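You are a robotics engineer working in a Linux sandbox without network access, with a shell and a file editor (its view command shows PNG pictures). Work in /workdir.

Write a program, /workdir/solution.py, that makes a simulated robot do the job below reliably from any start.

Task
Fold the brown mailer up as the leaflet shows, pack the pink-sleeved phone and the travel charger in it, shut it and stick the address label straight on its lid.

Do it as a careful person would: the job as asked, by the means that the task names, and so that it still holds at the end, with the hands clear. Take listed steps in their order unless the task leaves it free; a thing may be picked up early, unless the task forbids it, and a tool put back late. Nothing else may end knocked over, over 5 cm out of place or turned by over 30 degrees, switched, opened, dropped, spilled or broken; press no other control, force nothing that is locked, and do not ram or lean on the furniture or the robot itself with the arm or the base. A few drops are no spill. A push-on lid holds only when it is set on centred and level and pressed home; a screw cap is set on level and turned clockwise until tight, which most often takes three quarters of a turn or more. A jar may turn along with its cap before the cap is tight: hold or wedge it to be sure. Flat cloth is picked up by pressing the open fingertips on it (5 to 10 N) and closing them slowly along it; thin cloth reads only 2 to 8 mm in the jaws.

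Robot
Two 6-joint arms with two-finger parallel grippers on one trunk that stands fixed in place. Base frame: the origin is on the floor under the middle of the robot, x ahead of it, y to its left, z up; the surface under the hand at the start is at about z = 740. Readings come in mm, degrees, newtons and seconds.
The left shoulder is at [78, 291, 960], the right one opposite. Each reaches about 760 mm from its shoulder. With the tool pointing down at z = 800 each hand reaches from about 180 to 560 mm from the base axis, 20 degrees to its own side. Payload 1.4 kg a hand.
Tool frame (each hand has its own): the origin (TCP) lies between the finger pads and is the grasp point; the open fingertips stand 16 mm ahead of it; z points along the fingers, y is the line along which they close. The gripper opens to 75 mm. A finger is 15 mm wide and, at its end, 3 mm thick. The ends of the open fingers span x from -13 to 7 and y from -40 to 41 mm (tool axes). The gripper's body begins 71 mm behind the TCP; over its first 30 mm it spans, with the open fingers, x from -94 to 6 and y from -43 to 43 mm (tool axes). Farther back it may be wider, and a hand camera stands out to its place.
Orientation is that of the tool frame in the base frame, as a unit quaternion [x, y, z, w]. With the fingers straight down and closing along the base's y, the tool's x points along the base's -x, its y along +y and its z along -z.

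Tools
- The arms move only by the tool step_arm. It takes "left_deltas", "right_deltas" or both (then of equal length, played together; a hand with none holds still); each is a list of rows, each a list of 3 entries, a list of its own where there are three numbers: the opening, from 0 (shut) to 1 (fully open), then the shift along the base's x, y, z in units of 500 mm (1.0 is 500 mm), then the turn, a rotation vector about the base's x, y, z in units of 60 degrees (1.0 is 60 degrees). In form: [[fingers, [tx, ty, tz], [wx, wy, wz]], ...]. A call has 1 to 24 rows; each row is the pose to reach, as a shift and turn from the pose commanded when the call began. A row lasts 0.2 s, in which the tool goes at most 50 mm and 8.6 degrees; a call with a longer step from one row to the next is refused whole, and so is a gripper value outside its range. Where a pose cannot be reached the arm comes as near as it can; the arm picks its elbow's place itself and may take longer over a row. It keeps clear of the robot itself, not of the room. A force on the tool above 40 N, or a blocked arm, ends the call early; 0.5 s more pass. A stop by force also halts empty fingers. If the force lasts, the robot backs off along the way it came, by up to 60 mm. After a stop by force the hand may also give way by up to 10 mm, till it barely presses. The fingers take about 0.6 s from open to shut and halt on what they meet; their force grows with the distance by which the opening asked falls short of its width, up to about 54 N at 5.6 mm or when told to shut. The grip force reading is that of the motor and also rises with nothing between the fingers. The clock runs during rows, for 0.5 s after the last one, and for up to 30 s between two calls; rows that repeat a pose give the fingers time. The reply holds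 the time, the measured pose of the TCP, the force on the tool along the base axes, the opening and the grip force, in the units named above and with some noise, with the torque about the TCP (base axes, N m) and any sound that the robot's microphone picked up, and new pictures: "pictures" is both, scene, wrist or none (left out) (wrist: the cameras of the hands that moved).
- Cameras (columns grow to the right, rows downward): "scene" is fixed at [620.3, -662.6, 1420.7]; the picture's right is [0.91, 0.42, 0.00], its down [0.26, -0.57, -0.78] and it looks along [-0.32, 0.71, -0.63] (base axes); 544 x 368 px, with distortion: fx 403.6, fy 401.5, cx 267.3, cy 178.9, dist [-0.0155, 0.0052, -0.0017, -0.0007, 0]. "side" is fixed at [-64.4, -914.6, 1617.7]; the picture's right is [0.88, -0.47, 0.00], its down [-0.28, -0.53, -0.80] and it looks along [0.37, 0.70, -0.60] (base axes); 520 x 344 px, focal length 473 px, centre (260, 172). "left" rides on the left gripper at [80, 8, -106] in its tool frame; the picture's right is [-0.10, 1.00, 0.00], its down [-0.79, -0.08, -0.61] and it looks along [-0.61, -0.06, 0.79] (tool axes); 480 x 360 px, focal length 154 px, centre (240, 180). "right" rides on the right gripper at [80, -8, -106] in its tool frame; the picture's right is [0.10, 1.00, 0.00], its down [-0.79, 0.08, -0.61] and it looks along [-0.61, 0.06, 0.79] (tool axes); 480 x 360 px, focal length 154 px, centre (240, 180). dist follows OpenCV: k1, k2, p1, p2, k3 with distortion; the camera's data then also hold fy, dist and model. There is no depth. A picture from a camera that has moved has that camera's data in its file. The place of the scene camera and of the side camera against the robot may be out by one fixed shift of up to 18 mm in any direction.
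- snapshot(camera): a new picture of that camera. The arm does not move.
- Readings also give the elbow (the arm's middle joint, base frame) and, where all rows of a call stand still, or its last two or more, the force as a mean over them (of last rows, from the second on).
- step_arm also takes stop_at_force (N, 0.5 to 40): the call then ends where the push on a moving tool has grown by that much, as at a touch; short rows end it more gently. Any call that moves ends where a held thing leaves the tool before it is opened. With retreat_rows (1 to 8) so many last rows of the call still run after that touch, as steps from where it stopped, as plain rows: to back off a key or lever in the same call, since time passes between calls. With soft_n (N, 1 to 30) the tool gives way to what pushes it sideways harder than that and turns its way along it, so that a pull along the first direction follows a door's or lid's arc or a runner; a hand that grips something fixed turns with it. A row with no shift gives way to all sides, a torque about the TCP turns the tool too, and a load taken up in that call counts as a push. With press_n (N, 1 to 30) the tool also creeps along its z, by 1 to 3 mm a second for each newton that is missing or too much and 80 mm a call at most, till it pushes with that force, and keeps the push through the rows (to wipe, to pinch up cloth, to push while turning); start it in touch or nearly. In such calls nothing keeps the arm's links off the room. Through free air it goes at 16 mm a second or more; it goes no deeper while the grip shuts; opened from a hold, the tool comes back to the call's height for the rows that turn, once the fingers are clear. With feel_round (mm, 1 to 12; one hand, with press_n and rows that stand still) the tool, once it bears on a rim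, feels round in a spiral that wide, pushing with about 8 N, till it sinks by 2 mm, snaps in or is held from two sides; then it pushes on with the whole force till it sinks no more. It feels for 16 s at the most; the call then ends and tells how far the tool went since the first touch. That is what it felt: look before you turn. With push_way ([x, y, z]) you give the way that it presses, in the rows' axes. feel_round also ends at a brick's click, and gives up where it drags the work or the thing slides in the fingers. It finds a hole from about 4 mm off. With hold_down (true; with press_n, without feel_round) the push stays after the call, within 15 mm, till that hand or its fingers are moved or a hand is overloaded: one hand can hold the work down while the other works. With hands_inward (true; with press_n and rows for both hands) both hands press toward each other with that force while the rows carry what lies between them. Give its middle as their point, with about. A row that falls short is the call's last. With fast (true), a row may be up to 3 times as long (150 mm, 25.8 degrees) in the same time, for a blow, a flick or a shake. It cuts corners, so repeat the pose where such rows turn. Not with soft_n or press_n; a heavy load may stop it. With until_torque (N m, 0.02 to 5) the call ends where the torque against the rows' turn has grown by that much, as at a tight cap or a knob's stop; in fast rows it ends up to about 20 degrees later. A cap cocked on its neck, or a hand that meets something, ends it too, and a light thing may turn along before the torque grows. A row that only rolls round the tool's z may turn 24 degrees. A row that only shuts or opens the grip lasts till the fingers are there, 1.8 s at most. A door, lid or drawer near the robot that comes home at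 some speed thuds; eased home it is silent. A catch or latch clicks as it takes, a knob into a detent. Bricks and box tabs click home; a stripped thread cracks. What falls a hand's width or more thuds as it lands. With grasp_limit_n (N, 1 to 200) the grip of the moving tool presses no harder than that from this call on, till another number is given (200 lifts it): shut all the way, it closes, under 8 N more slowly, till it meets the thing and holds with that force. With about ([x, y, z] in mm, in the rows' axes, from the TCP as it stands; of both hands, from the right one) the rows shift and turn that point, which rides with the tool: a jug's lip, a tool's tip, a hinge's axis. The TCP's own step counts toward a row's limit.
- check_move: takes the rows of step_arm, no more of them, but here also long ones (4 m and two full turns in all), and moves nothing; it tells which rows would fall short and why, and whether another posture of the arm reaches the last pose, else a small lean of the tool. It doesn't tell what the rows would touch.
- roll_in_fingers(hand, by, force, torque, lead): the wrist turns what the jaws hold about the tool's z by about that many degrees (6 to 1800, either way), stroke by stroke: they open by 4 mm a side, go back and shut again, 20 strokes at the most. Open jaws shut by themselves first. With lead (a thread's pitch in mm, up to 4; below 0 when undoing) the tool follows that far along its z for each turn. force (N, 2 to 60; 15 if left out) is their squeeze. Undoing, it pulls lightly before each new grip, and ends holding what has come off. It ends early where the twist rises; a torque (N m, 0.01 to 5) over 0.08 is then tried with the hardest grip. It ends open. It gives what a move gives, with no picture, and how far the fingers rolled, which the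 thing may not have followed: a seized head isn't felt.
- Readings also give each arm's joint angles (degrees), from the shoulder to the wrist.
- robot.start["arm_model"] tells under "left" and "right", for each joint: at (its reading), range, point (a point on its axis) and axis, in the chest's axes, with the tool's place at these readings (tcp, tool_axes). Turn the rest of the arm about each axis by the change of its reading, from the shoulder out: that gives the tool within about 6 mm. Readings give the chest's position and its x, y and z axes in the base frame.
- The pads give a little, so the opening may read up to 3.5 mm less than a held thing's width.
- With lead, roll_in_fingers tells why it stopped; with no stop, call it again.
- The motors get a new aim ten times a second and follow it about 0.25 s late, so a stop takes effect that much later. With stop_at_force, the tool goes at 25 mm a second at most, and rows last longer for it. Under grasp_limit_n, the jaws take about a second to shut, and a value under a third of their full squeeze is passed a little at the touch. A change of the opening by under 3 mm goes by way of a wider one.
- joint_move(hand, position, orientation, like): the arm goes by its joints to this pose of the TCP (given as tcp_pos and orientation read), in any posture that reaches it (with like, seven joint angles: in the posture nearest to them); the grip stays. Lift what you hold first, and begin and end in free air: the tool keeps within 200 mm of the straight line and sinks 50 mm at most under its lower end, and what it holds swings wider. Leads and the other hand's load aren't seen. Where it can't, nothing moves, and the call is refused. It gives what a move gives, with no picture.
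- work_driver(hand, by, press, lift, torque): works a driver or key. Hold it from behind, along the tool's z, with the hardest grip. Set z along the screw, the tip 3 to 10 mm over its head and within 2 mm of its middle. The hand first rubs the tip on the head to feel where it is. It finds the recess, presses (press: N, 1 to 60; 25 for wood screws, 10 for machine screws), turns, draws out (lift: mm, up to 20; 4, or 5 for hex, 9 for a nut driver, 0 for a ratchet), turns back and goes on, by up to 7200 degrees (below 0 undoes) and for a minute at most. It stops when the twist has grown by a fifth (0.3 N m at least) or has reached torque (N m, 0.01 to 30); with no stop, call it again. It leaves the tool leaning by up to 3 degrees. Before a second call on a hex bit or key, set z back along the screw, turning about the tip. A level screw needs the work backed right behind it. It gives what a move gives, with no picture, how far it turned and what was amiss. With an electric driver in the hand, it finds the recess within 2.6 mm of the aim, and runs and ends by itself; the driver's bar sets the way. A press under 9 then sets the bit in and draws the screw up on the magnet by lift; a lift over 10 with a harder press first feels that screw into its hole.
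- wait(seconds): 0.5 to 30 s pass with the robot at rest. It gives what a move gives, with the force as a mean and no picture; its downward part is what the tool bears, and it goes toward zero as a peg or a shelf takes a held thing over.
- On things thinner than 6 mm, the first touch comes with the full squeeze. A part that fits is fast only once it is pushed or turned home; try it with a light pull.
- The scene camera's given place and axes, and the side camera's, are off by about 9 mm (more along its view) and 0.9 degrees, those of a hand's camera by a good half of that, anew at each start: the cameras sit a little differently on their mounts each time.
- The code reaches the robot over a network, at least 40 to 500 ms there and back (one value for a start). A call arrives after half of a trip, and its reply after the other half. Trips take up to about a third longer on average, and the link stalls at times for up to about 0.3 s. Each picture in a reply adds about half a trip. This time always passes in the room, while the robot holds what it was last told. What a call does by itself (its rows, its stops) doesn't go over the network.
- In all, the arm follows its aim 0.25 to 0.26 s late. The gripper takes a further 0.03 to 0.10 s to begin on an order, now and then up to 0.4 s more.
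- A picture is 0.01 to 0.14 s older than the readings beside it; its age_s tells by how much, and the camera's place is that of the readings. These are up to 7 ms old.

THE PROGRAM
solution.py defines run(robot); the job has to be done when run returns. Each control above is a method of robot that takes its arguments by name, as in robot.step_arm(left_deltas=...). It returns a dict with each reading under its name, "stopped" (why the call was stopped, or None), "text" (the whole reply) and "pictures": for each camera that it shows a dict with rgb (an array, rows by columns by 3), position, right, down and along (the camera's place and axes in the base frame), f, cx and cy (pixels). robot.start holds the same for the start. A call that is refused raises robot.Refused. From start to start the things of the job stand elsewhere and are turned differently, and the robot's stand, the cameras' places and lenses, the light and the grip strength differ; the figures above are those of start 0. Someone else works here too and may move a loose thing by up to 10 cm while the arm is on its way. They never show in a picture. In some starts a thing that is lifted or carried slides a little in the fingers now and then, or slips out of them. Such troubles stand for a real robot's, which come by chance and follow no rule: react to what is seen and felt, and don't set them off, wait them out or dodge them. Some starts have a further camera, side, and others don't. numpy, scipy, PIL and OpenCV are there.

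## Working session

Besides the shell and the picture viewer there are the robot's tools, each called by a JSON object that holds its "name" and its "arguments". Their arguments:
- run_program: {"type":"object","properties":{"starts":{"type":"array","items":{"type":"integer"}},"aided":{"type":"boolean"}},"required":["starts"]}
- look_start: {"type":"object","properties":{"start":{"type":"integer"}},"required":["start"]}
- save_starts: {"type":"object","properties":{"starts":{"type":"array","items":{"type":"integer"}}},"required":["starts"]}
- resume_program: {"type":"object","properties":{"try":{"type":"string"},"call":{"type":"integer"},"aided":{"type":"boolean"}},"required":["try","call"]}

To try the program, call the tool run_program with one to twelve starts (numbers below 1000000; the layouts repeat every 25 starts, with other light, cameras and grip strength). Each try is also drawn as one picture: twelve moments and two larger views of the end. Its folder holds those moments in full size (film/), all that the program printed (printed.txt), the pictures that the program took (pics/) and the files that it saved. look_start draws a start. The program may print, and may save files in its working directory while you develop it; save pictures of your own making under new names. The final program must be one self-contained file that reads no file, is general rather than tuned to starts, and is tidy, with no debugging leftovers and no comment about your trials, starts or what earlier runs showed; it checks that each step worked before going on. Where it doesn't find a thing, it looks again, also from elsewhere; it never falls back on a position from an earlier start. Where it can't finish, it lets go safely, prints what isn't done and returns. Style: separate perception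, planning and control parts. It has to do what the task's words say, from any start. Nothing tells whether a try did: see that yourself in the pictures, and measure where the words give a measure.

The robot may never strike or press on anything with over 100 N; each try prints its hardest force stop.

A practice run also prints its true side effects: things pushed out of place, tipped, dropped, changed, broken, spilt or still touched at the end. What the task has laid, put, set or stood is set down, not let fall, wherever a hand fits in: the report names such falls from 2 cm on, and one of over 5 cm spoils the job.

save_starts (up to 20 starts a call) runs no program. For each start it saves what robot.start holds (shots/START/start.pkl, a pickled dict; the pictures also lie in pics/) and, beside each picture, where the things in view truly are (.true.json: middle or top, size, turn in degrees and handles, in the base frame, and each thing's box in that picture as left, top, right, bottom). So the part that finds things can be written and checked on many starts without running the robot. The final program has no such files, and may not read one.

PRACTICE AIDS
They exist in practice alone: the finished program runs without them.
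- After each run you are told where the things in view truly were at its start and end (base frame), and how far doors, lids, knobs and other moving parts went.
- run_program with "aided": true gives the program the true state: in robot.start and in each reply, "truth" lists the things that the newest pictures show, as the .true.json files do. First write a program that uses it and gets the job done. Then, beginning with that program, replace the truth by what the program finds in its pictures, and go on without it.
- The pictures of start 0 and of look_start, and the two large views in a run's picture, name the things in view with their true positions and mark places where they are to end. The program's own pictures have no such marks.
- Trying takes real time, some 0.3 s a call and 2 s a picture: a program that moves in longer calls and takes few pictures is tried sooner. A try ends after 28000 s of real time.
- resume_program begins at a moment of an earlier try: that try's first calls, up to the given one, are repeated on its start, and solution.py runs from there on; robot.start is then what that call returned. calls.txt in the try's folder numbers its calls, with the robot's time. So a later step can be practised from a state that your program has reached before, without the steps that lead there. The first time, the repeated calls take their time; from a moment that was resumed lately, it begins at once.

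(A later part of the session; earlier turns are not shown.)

```bash
cd /workdir; ls; wc -l src/*
```

```text
cal.pkl
clear.py
col.py
dims.py
dv.py
geo.py
guard.py
hull.py
lay.py
mk.py
mont.py
pics
poses.pkl
rect.py
runs
shots
show_true.py
solution.py
sr.py
src
start0
summ.py
t1.py
t2.py
t3.py
t4.py
t5.py
t6.py
v
   90 src/00_head.py
   90 src/10_model.py
  213 src/20_see.py
  273 src/30_arm.py
   44 src/40_plan.py
  105 src/50_job.py
   68 src/ctl0.py
   52 src/dev.py
   13 src/e1.py
   17 src/e2.py
   16 src/e3.py
   17 src/e4.py
   25 src/e5.py
   21 src/e6.py
   16 src/x1.py
   21 src/x10.py
   15 src/x11.py
   15 src/x2.py
   12 src/x3.py
   17 src/x4.py
   19 src/x5.py
    9 src/x6.py
   20 src/x7.py
   21 src/x8.py
   19 src/x9.py
 1228 total
```

```bash
cd /workdir; cat src/00_head.py src/10_model.py src/30_arm.py
```

```text
"""Fold a roll-end mailer, pack a phone and a charger in it, shut it and label it.

Parts: geometry, the mailer's model, perception, arm control, planning, the job's steps.
Units are mm and degrees. Poses are 4x4 matrices. The mailer's own frame has its origin on the
table under the middle of the base, u toward its right side wall, v toward the lid, z up.
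"""
from collections import namedtuple

import cv2
import numpy as np
from scipy.optimize import least_squares
from scipy.spatial.transform import Rotation

# ============================================================================ geometry

TABLE_Z = 740.0
HANDS = ("left", "right")
SIDE_HAND = {-1: "left", 1: "right"}


def sind(a):
    return np.sin(np.radians(a))


def cosd(a):
    return np.cos(np.radians(a))


def wrap(angle, period=360.0):
    return (angle + period / 2) % period - period / 2


def unit(v):
    v = np.asarray(v, float)
    return v / np.maximum(np.linalg.norm(v, axis=-1, keepdims=True), 1e-12)


def turn(vector):
    """Pose that turns by a rotation vector."""
    pose = np.eye(4)
    pose[:3, :3] = cv2.Rodrigues(np.radians(np.asarray(vector, float)))[0]
    return pose


def turn_of(pose):
    return np.degrees(cv2.Rodrigues(np.ascontiguousarray(pose[:3, :3]))[0][:, 0])


def rx(a):
    return turn((a, 0, 0))


def ry(a):
    return turn((0, a, 0))


def rz(a):
    return turn((0, 0, a))


def shift(x, y, z):
    pose = np.eye(4)
    pose[:3, 3] = x, y, z
    return pose


def inv(pose):
    out = np.eye(4)
    out[:3, :3] = pose[:3, :3].T
    out[:3, 3] = -pose[:3, :3].T @ pose[:3, 3]
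    return out


def apply(pose, points):
    return np.asarray(points, float) @ pose[:3, :3].T + pose[:3, 3]


def on_table(x, y, yaw):
    return shift(x, y, TABLE_Z) @ rz(yaw)


def yaw_of(pose):
    return np.degrees(np.arctan2(pose[1, 0], pose[0, 0]))


def nudge(error, about):
    """Pose change made of a shift error[:3] and a turn error[3:] about a point."""
    return shift(*(about + error[:3])) @ turn(error[3:]) @ shift(*-about)


# ============================================================================ the mailer's model

CARD = 3.0
HALF_U, HALF_V = 98.2, 56.5
WALL, WALL_TOP, INNER = 58.1, 6.8, 56.5
EAR_U, WING_U = 94.8, 87.0
LID, TUCK = 109.6, 53.0


class Panel:
    """One panel. In its frame x runs along its crease, y away from it, z out of its inner face."""

    def __init__(self, parent, origin, direction, outline, holes=()):
        self.parent = parent
        self.mount = shift(*origin, 0) @ rz(direction)
        outline = np.array(outline, float)
        if cv2.contourArea(outline.astype(np.float32), True) < 0:
            outline = outline[::-1]
        self.outline = np.c_[outline, np.zeros(len(outline))]
        self.holes = [np.c_[h, np.zeros(len(h))] for h in holes]
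        points, normals = [], []
        for ring in [self.outline] + self.holes:
            for a, b in zip(ring, np.roll(ring, -1, axis=0)):
                count = int(np.linalg.norm(b - a) / 5)
                for k in range(count):
                    points.append(a + (b - a) * (k + 1) / (count + 1))
                    normals.append(unit((b[1] - a[1], a[0] - b[0], 0)))
        self.points, self.normals = np.array(points), np.array(normals)


def mirrored(half):
    return list(half) + [(-x, y) for x, y in half[::-1]]


def build_panels():
    ear = [(3, 0), (4, 49), (7, 52), (39, 52), (54, 28), (56, 0)]
    wing = [(3.5, 0), (8, 12), (17, 24), (31, 36), (50, 48), (86, 48), (103.5, 0)]
    inner = [(55, 0), (51, INNER), (41, INNER), (39, INNER + 2.5), (21, INNER + 2.5), (19, INNER)]
    notch = [(11, WALL), (9.5, WALL - 5.5), (5.5, WALL - 9.5), (0.1, WALL - 11)]
    tuck = [(82, 0), (82, 33), (79.3, 43), (72, 50.3), (62, TUCK)]
    slots = [[(u - 2.3, v - 12), (u - 2.3, v + 12), (u + 2.3, v + 12), (u + 2.3, v - 12)]
             for u in (-91.4, 91.4) for v in (-30, 30)]
    panels = {
        "base": Panel(None, (0, 0), 0, mirrored([(HALF_U, -HALF_V), (HALF_U, HALF_V)]), slots),
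        "front": Panel("base", (0, -HALF_V), 180, mirrored([(EAR_U, 0), (EAR_U, WALL)] + notch)),
        "back": Panel("base", (0, HALF_V), 0, mirrored([(EAR_U, 0), (EAR_U, WALL)])),
        "lid": Panel("back", (0, WALL), 0, mirrored([(WING_U, 0), (WING_U, LID)])),
        "tuck": Panel("lid", (0, LID), 0, mirrored(tuck)),
    }
    for side in (-1, 1):
        def flap(parent, along, reach, outline):
            return Panel(parent, (along * reach, 0), -90 * along, [(-along * x, y) for x, y in outline])
        panels["front_ear", side] = flap("front", -side, EAR_U, ear)
        panels["back_ear", side] = flap("back", side, EAR_U, ear)
        panels["wing", side] = flap("lid", side, WING_U, wing)
        panels["outer", side] = Panel("base", (side * HALF_U, 0), -90 * side, mirrored([(58, 0), (58, WALL)]))
        panels["top", side] = Panel(("outer", side), (0, WALL), 0, mirrored([(55, 0), (55, WALL_TOP)]))
        panels["inner", side] = Panel(("top", side), (0, WALL_TOP), 0, mirrored(inner))
    return panels


PANELS = build_panels()


class Mailer:
    """Where the mailer lies (x, y, yaw) and how far each crease is folded."""

    def __init__(self, place, folds=None):
        self.place = np.array(place, float)
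        self.folds = {name: 0.0 for name in PANELS if name != "base"}
        self.folds.update(folds or {})

    def copy(self):
        return Mailer(self.place, self.folds)

    @property
    def pose(self):
        return on_table(*self.place)

    def frames(self, base=None):
        """Pose of each panel, with the mailer's own frame at `base`."""
        frames = {"base": (self.pose if base is None else base) @ shift(0, 0, CARD / 2)}
        for name, angle in self.folds.items():
            frames[name] = frames[PANELS[name].parent] @ PANELS[name].mount @ rx(angle)
        return frames

    def outlines(self):
        return [apply(frame, PANELS[name].outline) for name, frame in self.frames().items()]




# ============================================================================ arm control

JOINTS = [0, 1, 3, 4, 5, 6]                                     # the third reading is a fixed joint
COMPLIANCE = np.array([0.72, 0.72, 0.72, 5.4, 5.4, 5.4])        # motor control, degrees per N m
FLEX = np.array([0.05, 0.05, 0.05, 0.75, 0.75, 0.75])           # beyond the motor, degrees per N m
SAG = np.array([0.0, 0.05, 0.05, 0.65, 1.3, 0.0])               # the same under the gripper's own weight
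FRICTION = np.array([0.18, 0.45, 0.42, 0.28, 0.3, 0.3])         # degrees by which a joint trails
TIP = shift(4.5, 0, 17.5)                                       # between the fingertips, in the tool frame
OPEN = 75.0
FAST, BRISK, SLOW = 40.0, 15.0, 5.0                             # mm per row

Stop = namedtuple("Stop", "pose gap step push", defaults=(None, FAST, (0, 0, 0)))
Stop.__doc__ = "A fingertip pose to reach, the opening, the pace, and the force (N) to exert there."


class Trouble(Exception):
    """A step did not go as planned."""


def blend(a, b, share):
    pose = turn(share * turn_of(b @ inv(a))) @ a
    pose[:3, 3] = a[:3, 3] + share * (b[:3, 3] - a[:3, 3])
    return pose


def difference(a, b):
    """Shift and turn that lead from pose b to pose a."""
    return np.concatenate([a[:3, 3] - b[:3, 3], turn_of(a @ inv(b))])


class Arm:
    """Kinematics of one arm, both as its motors read them and as calibrated."""

    SLACK = np.array([3.0] * 6 + [15, 15, 8, 0.4, 0.4, 1.5] + [4, 4, 4, 0.5, 0.5, 0.5])

    def __init__(self, hand, start):
        model = start["arm_model"][hand]
        chest = shift(*start["chest position"])
        chest[:3, :3] = Rotation.from_matrix(np.transpose(start["chest axes"])).as_matrix()
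        self.hand = hand
        self.zero = np.array(model["at"])[JOINTS]
        self.limits = np.array(model["range"])[JOINTS].T
        self.points = apply(chest, np.array(model["point"])[JOINTS])
        self.axes = unit(np.array(model["axis"])[JOINTS]) @ chest[:3, :3].T
        self.tool = shift(*model["tcp"])
        self.tool[:3, :3] = Rotation.from_matrix(np.transpose(model["tool_axes"])).as_matrix()
        self.tool = chest @ self.tool
        self.set_errors(np.zeros(18))

    def set_errors(self, errors):
        """Joint offsets, the error of the arm's foot and that of the camera's mount."""
        self.errors = errors
        self.foot = nudge(errors[6:12], self.points[0])
        self.mount = nudge(errors[12:], np.zeros(3))

    def chain(self, q):
        """Tool pose as read, with each joint's place and axis."""
        pose, points, axes = np.eye(4), np.empty((6, 3)), np.empty((6, 3))
        for k in range(6):
            points[k], axes[k] = pose[:3, :3] @ self.points[k] + pose[:3, 3], pose[:3, :3] @ self.axes[k]
            step = turn(self.axes[k] * (q[k] - self.zero[k]))
            step[:3, 3] = self.points[k] - step[:3, :3] @ self.points[k]
            pose = pose @ step
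        return pose @ self.tool, points, axes

    def levers(self, q):
        """Joint torques (N m) per newton on the fingertip, one row for each joint."""
        pose, points, axes = self.chain(q)
        return np.cross(axes, (pose @ TIP)[:3, 3] - points) / 1000

    def tip(self, q, load=0.0):
        """True fingertip pose at these motor angles, with `load` as outer torques on the joints."""
        pose, points, axes = self.chain(q)
        weight = np.cross(axes, apply(pose, (0, 0, -80)) - points)[:, 2] * -0.008
        return self.foot @ self.chain(q + self.errors[:6] + SAG * weight + FLEX * load)[0] @ TIP

    def camera(self, q, read, load=0.0):
        """True pose of the hand's camera, given its pose as read."""
        return self.tip(q, load) @ inv(self.chain(q)[0] @ TIP) @ read @ self.mount

    def solve(self, goal, q, forward=None):
        """Motor angles near q that give this fingertip pose, and how far they miss it."""
        forward = forward or self.tip
        for _ in range(25):
            miss = difference(goal, forward(q))
            if np.abs(miss).max() < 0.05:
                break
            pose, points, axes = self.chain(q)
            slope = np.vstack([np.radians(np.cross(axes, (pose @ TIP)[:3, 3] - points)).T, axes.T])
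            change = np.linalg.solve(slope.T @ slope + 0.002 * np.eye(6), slope.T @ miss)
            q = np.clip(q + change * min(1, 30 / np.abs(change).max()), *self.limits)
        return q, np.abs(miss).max()

    def calibrate(self, sightings, fingertips):
        """Fit the errors to camera poses found in pictures and to the fingertips seen in them.

        A sighting is (motor angles, camera pose as read, view with the pose found, its covariance).
        """
        q, read, view, _ = sightings[0]
        nominal = inv(self.chain(q)[0]) @ read
        floor = np.diag([0.6 ** 2] * 3 + [0.2 ** 2] * 3)
        weights = [np.linalg.cholesky(np.linalg.inv(cover + floor)).T for *_, cover in sightings]

        def misses(errors):
            self.set_errors(errors)
            out = []
            for (q, read, view, _), weight in zip(sightings, weights):
                change = view.pose @ inv(self.camera(q, read))
                out.append(weight @ np.concatenate([apply(change, view.pivot) - view.pivot, turn_of(change)]))
            return np.array(out)

        def residuals(errors):
            seen = misses(errors).ravel()
            tips = (view.project(SEEN_FINGERTIPS, nominal @ self.mount) - fingertips) / 0.5
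            return np.concatenate([seen, tips.ravel(), errors / self.SLACK])

        errors = self.errors
        for loss in ("soft_l1", "cauchy"):
            errors = least_squares(residuals, errors, loss=loss, f_scale=2.0, x_scale=self.SLACK, ftol=1e-4).x
        return np.sqrt(np.mean(misses(errors) ** 2, axis=1))


class Hand:
    """What one arm was told and what it reads."""

    def __init__(self, name, start):
        self.name, self.arm = name, Arm(name, start)
        self.read(start)
        self.opening = self.gap
        self.forget_aim()

    def read(self, reply):
        pose = shift(*reply[f"{self.name}_tcp_pos"])
        pose[:3, :3] = Rotation.from_quat(reply[f"{self.name}_orientation"]).as_matrix()
        q = np.array(reply[f"{self.name}_joint angles"])[JOINTS]
        self.q = self.arm.solve(pose @ TIP, q, lambda a: self.arm.chain(a)[0] @ TIP)[0]
        self.gap = reply[f"{self.name}_finger_gap"]

    def forget_aim(self):
        """Take the motors' aim to be where they stand."""
        self.aim, self.plan, self.lead, self.trim = self.q.copy(), self.q.copy(), np.zeros(6), np.zeros(6)
        self.goal, self.push = self.arm.tip(self.q), np.zeros(3)

    @property
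    def load(self):
        """Outer torques on the joints."""
        return (self.q - self.aim + FRICTION * self.lead + self.trim) / COMPLIANCE

    @property
    def pose(self):
        return self.arm.tip(self.q, self.load)

    @property
    def place(self):
        return self.pose[:3, 3]

    @property
    def force(self):
        """Force that the fingertip exerts, from how far the joints trail their aim."""
        weight = COMPLIANCE / FRICTION
        return -np.linalg.lstsq(self.arm.levers(self.q) * weight[:, None], self.load * weight, rcond=None)[0]

    def rows(self, stops):
        """Aims and openings, row by row, that lead through these stops."""
        rows, goal, push, plan, lead, opening = [], self.goal, self.push, self.plan, self.lead, self.opening
        if any(stop.step >= FAST for stop in stops):
            self.trim = np.zeros(6)
        for stop in stops:
            way = difference(stop.pose, goal)
            travel = np.linalg.norm(way[:3]) + 4 * np.linalg.norm(stop.push - push)
            count = int(max(1, np.ceil(travel / stop.step), np.ceil(np.linalg.norm(way[3:]) / 7)))
            for share in np.arange(1, count + 1) / count:
                force = push + share * (stop.push - push)
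                torque = self.arm.levers(plan) @ force
                q, miss = self.arm.solve(blend(goal, stop.pose, share), plan, lambda a: self.arm.tip(a, -torque))
                if miss > 3:
                    raise Trouble(f"the {self.name} hand cannot reach {np.round(stop.pose[:3, 3])}")
                lead, plan = np.clip(lead + (q - plan) / 0.1, -1, 1), q
                aim = np.clip(q + FRICTION * lead + self.trim + COMPLIANCE * torque, *self.arm.limits)
                rows.append((aim, opening if stop.gap is None else opening + share * (stop.gap - opening)))
            goal, push, opening = stop.pose, np.array(stop.push, float), rows[-1][1]
        return rows, (goal, push, plan, lead)

    def deltas(self, rows):
        start = self.arm.chain(self.aim)[0]
        ways = [difference(self.arm.chain(aim)[0], start) for aim, _ in rows]
        return [[float(np.clip(gap / OPEN, 0, 1)), (way[:3] / 500).tolist(), (way[3:] / 60).tolist()]
                for way, (_, gap) in zip(ways, rows)]


class Rig:
    """Both hands and the cameras."""

    def __init__(self, robot):
        self.robot = robot
        self.hands = {name: Hand(name, robot.start) for name in HANDS}
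        self.heard = ""

    def __getitem__(self, name):
        return self.hands[name]

    def _take(self, reply):
        for hand in self.hands.values():
            hand.read(reply)
        self.heard += reply["text"]
        return reply

    def move(self, paths, **options):
        """Lead each hand named in `paths` through its stop or list of stops."""
        plans = {name: self[name].rows([s] if isinstance(s, Stop) else s) for name, s in paths.items()}
        count = max(len(rows) for rows, _ in plans.values())
        for first in range(0, count, 24):
            part = {name: (rows + rows[-1:] * count)[first:min(first + 24, count)] for name, (rows, _) in plans.items()}
            deltas = {f"{name}_deltas": self[name].deltas(rows) for name, rows in part.items()}
            reply = self._take(self.robot.step_arm(**deltas, **options))
            for name, rows in part.items():
                self[name].aim, self[name].opening = rows[-1]
            if reply["stopped"] or "short" in reply["text"] or "reach" in reply["text"]:
                for name in paths:
                    self[name].forget_aim()
                raise Trouble(reply["stopped"] or "a hand fell short of its goal")
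        for name, (_, end) in plans.items():
            hand = self[name]
            hand.goal, hand.push, hand.plan, hand.lead = end

    def anchor(self, name):
        """In free air: give the motors an aim that is known exactly."""
        hand = self[name]
        pose = hand.arm.chain(hand.q)[0]
        hand.forget_aim()
        self._take(self.robot.joint_move(hand=name, position=pose[:3, 3].tolist(),
                                         orientation=Rotation.from_matrix(pose[:3, :3]).as_quat().tolist()))

    def settle(self, *names, within=1.2):
        """In free air: make up for what the joints' friction left undone."""
        for _ in range(3):
            off = [self[name] for name in names if np.linalg.norm(self[name].place - self[name].goal[:3, 3]) > within]
            for hand in off:
                short = hand.plan - hand.q
                onward = (hand.aim - hand.q) * np.sign(short) > 0.6 * FRICTION
                needed = np.abs(short) > 0.06
                hand.trim = np.where(needed, np.where(onward, hand.trim + short, 0), hand.trim)
                hand.lead = np.where(needed & ~onward, np.sign(short), hand.lead)
            if off:
                self.move({hand.name: Stop(hand.goal, step=SLOW) for hand in off})

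    def trace(self, name, stops, limit=12.0):
        """Follow the stops one call at a time, each time adding the force that the work resists with.

        A stop's own push is kept as it is; the felt force is added across it only.
        """
        hand = self[name]
        for stop in stops:
            way = unit(stop.push)
            force = hand.force - way * (way @ hand.force)
            force *= min(1, limit / max(np.linalg.norm(force), 1e-6))
            self.move({name: stop._replace(push=force + stop.push)})

    def look(self, name):
        """A new picture of one camera, or None if the robot has no such camera."""
        try:
            picture = self.robot.snapshot(camera=name)["pictures"][name]
        except self.robot.Refused:
            return None
        view = View(name, picture)
        if name in HANDS:
            hand = self[name]
            view.read, view.q = view.pose, hand.q
            view.pose = hand.arm.camera(hand.q, view.read, hand.load)
            view.pivot, view.slack = hand.place, np.array([1.2] * 3 + [0.3] * 3)
        return view
```

```bash
cd /workdir; cat src/40_plan.py src/50_job.py src/dev.py src/x10.py mk.py
```

```text
# ============================================================================ planning

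UPRIGHT = np.array([[0, -1, 0, 0], [-1, 0, 0, 0], [0, 0, -1, 0], [0, 0, 0, 1.0]])
FACING_ROBOT = -90.0        # the mailer's yaw with its front wall toward the robot


def stance(side, u, v, z, heading=0.0, pitch=0.0, roll=0.0, finger=0.0):
    """Fingertip pose in the mailer's frame, given as for its right side and mirrored for the left.

    Upright, the fingers point down and close along u, with the camera toward the front. Roll leans
    the hand outward, pitch leans it to the front, heading turns it so that it looks inward.
    The point given lies `finger` mm from the middle toward the outer finger.
    """
    return (shift(side * u, v, z) @ rz(side * heading) @ rx(pitch) @ ry(side * roll)
            @ shift(-side * finger, 0, 0) @ UPRIGHT)


CALIBRATION_STANCES = [        # u, v, z, heading, pitch, roll
    (170, 20, 90, 10, -5, 45), (90, 70, 60, -10, -10, 40), (30, -10, 80, 0, 20, 5), (70, -60, 60, 55, 15, 10),
    (120, -20, 70, 85, -15, -10), (100, -90, 70, 35, 20, 35), (130, -40, 120, -15, 10, 0),
]


class Swing:
    """A spot on a panel's outer face (right side of the mailer) as one crease is folded."""

    def __init__(self, panel, x, y, crease, folds=None):
        self.panel, self.spot, self.crease, self.folds = panel, shift(x, y, -CARD / 2), crease, folds or {}

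    def frame(self, angle):
        """The spot's frame: y points away from the panel's crease, z the way that it folds."""
        return Mailer((0, 0, 0), {**self.folds, self.crease: angle}).frames(np.eye(4))[self.panel] @ self.spot

    def point(self, angle, out=0.0, behind=0.0):
        return apply(self.frame(angle), (0, out, -behind))

    def force(self, angle, inward, onward):
        return self.frame(angle)[:3, :3] @ (0, -inward, onward)


def sweep(start, end, step=10.0):
    return np.linspace(start, end, int(np.ceil(abs(end - start) / step)) + 1)


# ============================================================================ the job

class Job:
    def __init__(self, robot):
        self.rig = Rig(robot)
        self.mailer = None

    def at(self, side, *where, gap=None, step=FAST, push=(0, 0, 0), **turns):
        """A stop for the hand on this side, given in the mailer's frame (see stance)."""
        pose = self.mailer.pose
        force = pose[:3, :3] @ (side * push[0], push[1], push[2])
        return Stop(pose @ stance(side, *where, **turns), gap, step, force)

    def calibrate(self):
        """Learn each arm's errors from its views of the flat blank."""
        self.park(-1, 1)
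        for side, name in SIDE_HAND.items():
            hand, sightings = self.rig[name], []
            for where in CALIBRATION_STANCES:
                self.rig.move({name: self.at(side, *where, gap=OPEN)})
                view = self.rig.look(name)
                view.slack = np.array([10.0] * 3 + [4.0] * 3)
                fit = Fit([view], self.mailer, (0, 0, 0), reaches=(25, 18, 12, 7, 4, 3, 3))
                if fit.inliers > 60 and fit.share > 0.75:
                    sightings.append((view.q, view.read, view, fit.covariance[3:, 3:]))
            misses = hand.arm.calibrate(sightings, find_fingertips([s[2] for s in sightings]))
            hand.goal = hand.arm.tip(hand.plan)
            self.park(side)

    def park(self, *sides):
        self.rig.move({SIDE_HAND[side]: self.at(side, 210, -40, 150, 10, 5, 10) for side in sides})

    def hold(self, side, u, v, force=15.0, turns=(0, 10, 25)):
        """Press the blank down with the shut fingers."""
        self.rig.move({SIDE_HAND[side]: [self.at(side, u, v, 90, *turns, gap=0),
                                         self.at(side, u, v, 10, *turns, step=BRISK),
                                         self.at(side, u, v, CARD, *turns, step=SLOW, push=(0, 0, -force))]})

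    def lift_off(self, side, height=90.0):
        hand = self.rig[SIDE_HAND[side]]
        here = hand.pose
        self.rig.move({hand.name: [Stop(here, None, BRISK), Stop(shift(0, 0, height) @ here, None, BRISK)]})

    def scoop(self, side, edge, angle, push, lift, turns, finger):
        """Lift a flat flap by pressing a finger's pad against its edge; it stays part of the way up."""
        hand = self.rig[SIDE_HAND[side]]

        def stop(fold, out, rise=0.0, **more):
            return self.at(side, *edge.point(fold, out, -rise), *turns(fold), gap=2 * abs(finger), finger=finger, **more)

        def bearing(fold, share, step):
            return stop(fold, -0.5, -0.5, step=step, push=edge.force(fold, push, lift * share))

        self.rig.move({hand.name: [stop(0, 7, 50), stop(0, 7, 6, step=BRISK)]})
        self.rig.settle(hand.name)
        self.rig.move({hand.name: stop(0, 7, -0.5, step=2, push=(0, 0, -1))})
        tell(self, 'floor', hand.name, pic=hand.name)
        self.rig.move({hand.name: [stop(0, -0.5, -0.5, step=2.5, push=edge.force(0, 3, -1)),
                                   stop(0, -0.5, -0.5, step=4, push=edge.force(0, push, -1))]})
        tell(self, 'edge', hand.name)
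        for arc in ([bearing(a, a / 8, 2) for a in (2, 5, 8)], [bearing(a, 1, SLOW) for a in sweep(12, angle, 6)]):
            self.rig.move({hand.name: arc})
            tell(self, 'lifted', hand.name)
            if np.linalg.norm(hand.place - hand.goal[:3, 3]) > 10:
                raise Trouble("the flap slipped off the finger")
        rest = 0.56 * (angle - 8)
        self.rig.move({hand.name: [bearing(a, (a - rest) / (angle - rest), BRISK) for a in sweep(angle, rest)]
                       + [stop(rest, 0, step=BRISK), stop(rest, 15, step=BRISK)]})

    def crank(self, side, wall, angle):
        """Take a raised ear between the fingers and turn its wall up by it."""
        name, sense = SIDE_HAND[side], 1 if wall == "back" else -1
        ear, lean = (wall + "_ear", 1), 40
        grip = Swing(ear, -sense * (22 if wall == "back" else 30), 15, wall, {ear: 90 - lean})
        first = -8 if wall == "back" else 30
        u, v, z = grip.point(0)

        def stop(point, gap, fold=0, step=SLOW, width=None):
            return self.at(side, *point, 0, first + sense * fold, lean, gap=gap, finger=(width or gap) / 2, step=step)

        self.rig.move({name: [stop((158, v, 40), 30, step=FAST), stop((155, v, 7), 30, step=BRISK), stop((130, v, 7), 30)]})
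        tell(self, 'under', name)
        self.rig.move({name: [stop((u, v, z), 30), stop((u, v, z), 0, width=CARD), stop((u, v, z), 0, width=CARD)]})
        tell(self, 'pinch', name, pic=name)
        for a in sweep(0, angle, 12)[1:]:
            self.rig.move({name: [stop(grip.point(b), 0, b, width=CARD) for b in (a - 6, a)]})
            tell(self, 'crank %.0f' % a, name)
        rest = 0.56 * (angle - 8)
        away = grip.point(rest, 50, 8)
        self.rig.move({name: [stop(grip.point(a), 0, a, BRISK, CARD) for a in sweep(angle, rest)]
                       + [stop(grip.point(rest), 30, rest, 3), stop(away, 30, rest, BRISK)]})

    def push_round(self, side, spot, start, end, force, turns, back_to):
        """Push a raised flap on round its crease with the shut fingers, then let it spring back."""
        name = SIDE_HAND[side]

        def stop(fold, behind, push=0.0, step=10):
            return self.at(side, *spot.point(fold, 0, behind), *turns, gap=0, step=step, push=spot.force(fold, 0, push))

        for a in sweep(start, end, 20)[1:]:
            self.rig.move({name: [stop(b, 2, force * min(1, (b - start) / 50)) for b in sweep(max(start, a - 20), a)][1:]})
            tell(self, 'round %.0f' % a, name)
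        self.rig.move({name: [stop(a, 4, step=BRISK) for a in sweep(end, back_to)]})


import pickle, base64, zlib, time
np.set_printoptions(precision=1,suppress=True,linewidth=200)
class Spy:
    def __init__(s,robot):
        s.r=robot;s.start=robot.start;s.Refused=robot.Refused;s.log=[];s.truth={};s.n=N0;s.tag='';s.rig=None;s.note('start',{},robot.start)
    def note(s,f,k,o):
        for t in (o.get('truth') or []): s.truth[t['name']]=t
        s.log.append(dict(f=f,n=s.n,tag=s.tag,o=o))
    def __getattr__(s,f):
        def call(**k):
            s.n+=1;o=getattr(s.r,f)(**k);s.note(f,k,o)
            extra=[l for l in o['text'].split('\n') if l and not l.startswith(('stops so','t:','left_','right_','chest','left joints','right joints','truth','picture'))]
            if extra and f!='snapshot': print('  #%d'%s.n,f,' / '.join(extra)[:220])
            return o
        return call
    def box(s):
        b=s.truth['brown mailer'];return [*b['centre'][:2],b['yaw']]
    def angles(s):
        sh=lambda n:''.join(w[0] for w in n.split()[2:]) if n!='brown mailer lid' else 'lid'
        b=s.truth.get('brown mailer',{})
        return '%.0f,%.0f,%.0f %.0f t%s '%(*b['centre'],b['yaw'],b.get('tilt'))+' '.join('%s=%.0f'%(sh(n),t['now']) for n,t in s.truth.items() if 'now' in t and abs(t['now'])>0.9)
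def checkpoint(job,name):
    r=job.rig.robot;job.rig.robot=None;job.rig.heard=''
    def plain(x):
        if isinstance(x,dict): return {k:plain(v) for k,v in x.items()}
        if type(x).__module__==Rig.__module__ and hasattr(x,'__dict__') and not isinstance(x,tuple): return ('@',type(x).__name__,plain(x.__dict__))
        return x
    pickle.dump(dict(n=r.n,job=plain(job),truth=r.truth),open(f'cp_{name}.pkl','wb'));job.rig.robot=r
    print('CP',name,r.n)
def restore(spy):
    def build(x):
        if isinstance(x,dict): return {k:build(v) for k,v in x.items()}
        if isinstance(x,tuple) and len(x)==3 and isinstance(x[0],str) and x[0]=='@':
            o=object.__new__(globals()[x[1]]);o.__dict__.update(build(x[2]));return o
        return x
    d=pickle.loads(zlib.decompress(base64.b64decode(STATE)));job=build(d['job']);[h.__dict__.setdefault('trim',np.zeros(6)) for h in job.rig.hands.values()];job.rig.robot=spy;spy.truth=d['truth'];return job
def tell(job,tag,*names,pic=None):
    r=job.rig.robot;r.tag=tag
    if pic: [r.snapshot(camera=c) for c in pic.split()]
    B=inv(job.mailer.pose);s=tag
    for h in names:
        H=job.rig[h];s+=f' {h[0]}{apply(B,H.place)} e{B[:3,:3]@(H.place-H.goal[:3,3])} F{B[:3,:3]@H.force} g{H.gap:.0f}'
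    print(s,'|',r.angles())
    r.log[-1]['tips']={h:(job.rig[h].pose,job.rig[h].gap) for h in HANDS}
def run(robot):
    spy=Spy(robot);t=time.time()
    try: experiment(restore(spy) if STATE else Job(spy),spy)
    except Exception:
        import traceback;print(traceback.format_exc()[-900:])
    pickle.dump(spy.log,open('log.pkl','wb'));print('calls',spy.n,'real %.0f'%(time.time()-t))
def experiment(job,r):
    G=job.rig;h='left'
    job.hold(1,30,0,25,(0,0,35))
    job.scoop(-1,Swing(('front_ear',1),24,52,('front_ear',1)),45,4.5,1.3,lambda a:(0,5,8),22);tell(job,'rest',h)
    job.crank(-1,'front',45);job.lift_off(-1);tell(job,'rest',h,pic=h)
    job.lift_off(1);job.park(-1);checkpoint(job,'a')
    job.hold(1,40,-10,25,(90,30,-15))
    job.scoop(-1,Swing(('back_ear',1),-24,52,('back_ear',1)),45,4.5,1.3,lambda a:(0,5,8),22);tell(job,'rest',h)
    job.crank(-1,'back',48);tell(job,'rest',h,pic=h);checkpoint(job,'b')
    W=Swing(('wing',1),-66,30,'back');T=(0,10,40)
    G.move({h:[job.at(-1,*W.point(15,65,-20),*T,gap=0),job.at(-1,*W.point(15,45,10),*T,gap=0),job.at(-1,*W.point(15,0,10),*T,step=BRISK)]});tell(job,'behind',h,pic=h)
    job.push_round(-1,W,15,110,1.8,T,45);tell(job,'rest',h,pic=h)
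    job.lift_off(1);job.hold(1,178,0,25,(0,10,10));checkpoint(job,'c')
    job.push_round(-1,W,45,171,1.8,T,80)
    G.move({h:job.at(-1,*W.point(80,50,10),*T)});tell(job,'rest',h,pic=h)
    job.park(-1);job.lift_off(1);checkpoint(job,'back')
    job.hold(1,65,20,25,(90,38,-10));tell(job,'hold','right',pic='left')
    W=Swing('front',-78,46,'front');T=(90,35,-25)
    G.move({h:[job.at(-1,78,-130,60,*T,gap=0),job.at(-1,78,-118,10,*T,step=BRISK)]})
    job.push_round(-1,W,10,168,4.5,T,75);job.lift_off(-1);tell(job,'rest',h,pic=h)
    checkpoint(job,'front')
import sys,glob,pickle,zlib,base64
# mk.py EXP [RUN CP]: build solution.py from the modules, the dev harness and an experiment
src=''.join(open(f).read() for f in sorted(glob.glob('src/[0-9]*.py')))
if sys.argv[1]!='final':
    st,n='',0
    if len(sys.argv)>2:
        r=sys.argv[2].split('_');d=sorted(glob.glob(f'runs/{int(r[0]):03d}_*{r[1] if r[1:] else ""}'))[0];b=open(f'{d}/cp_{sys.argv[3]}.pkl','rb').read();st=base64.b64encode(zlib.compress(b)).decode();n=pickle.loads(b)['n'];print('resume',d[5:],n)
    src+=open('src/dev.py').read()+f'\nSTATE="{st}"\nN0={n}\n'+open(f'src/{sys.argv[1]}.py').read()
compile(src,'solution.py','exec');open('solution.py','w').write(src)
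```

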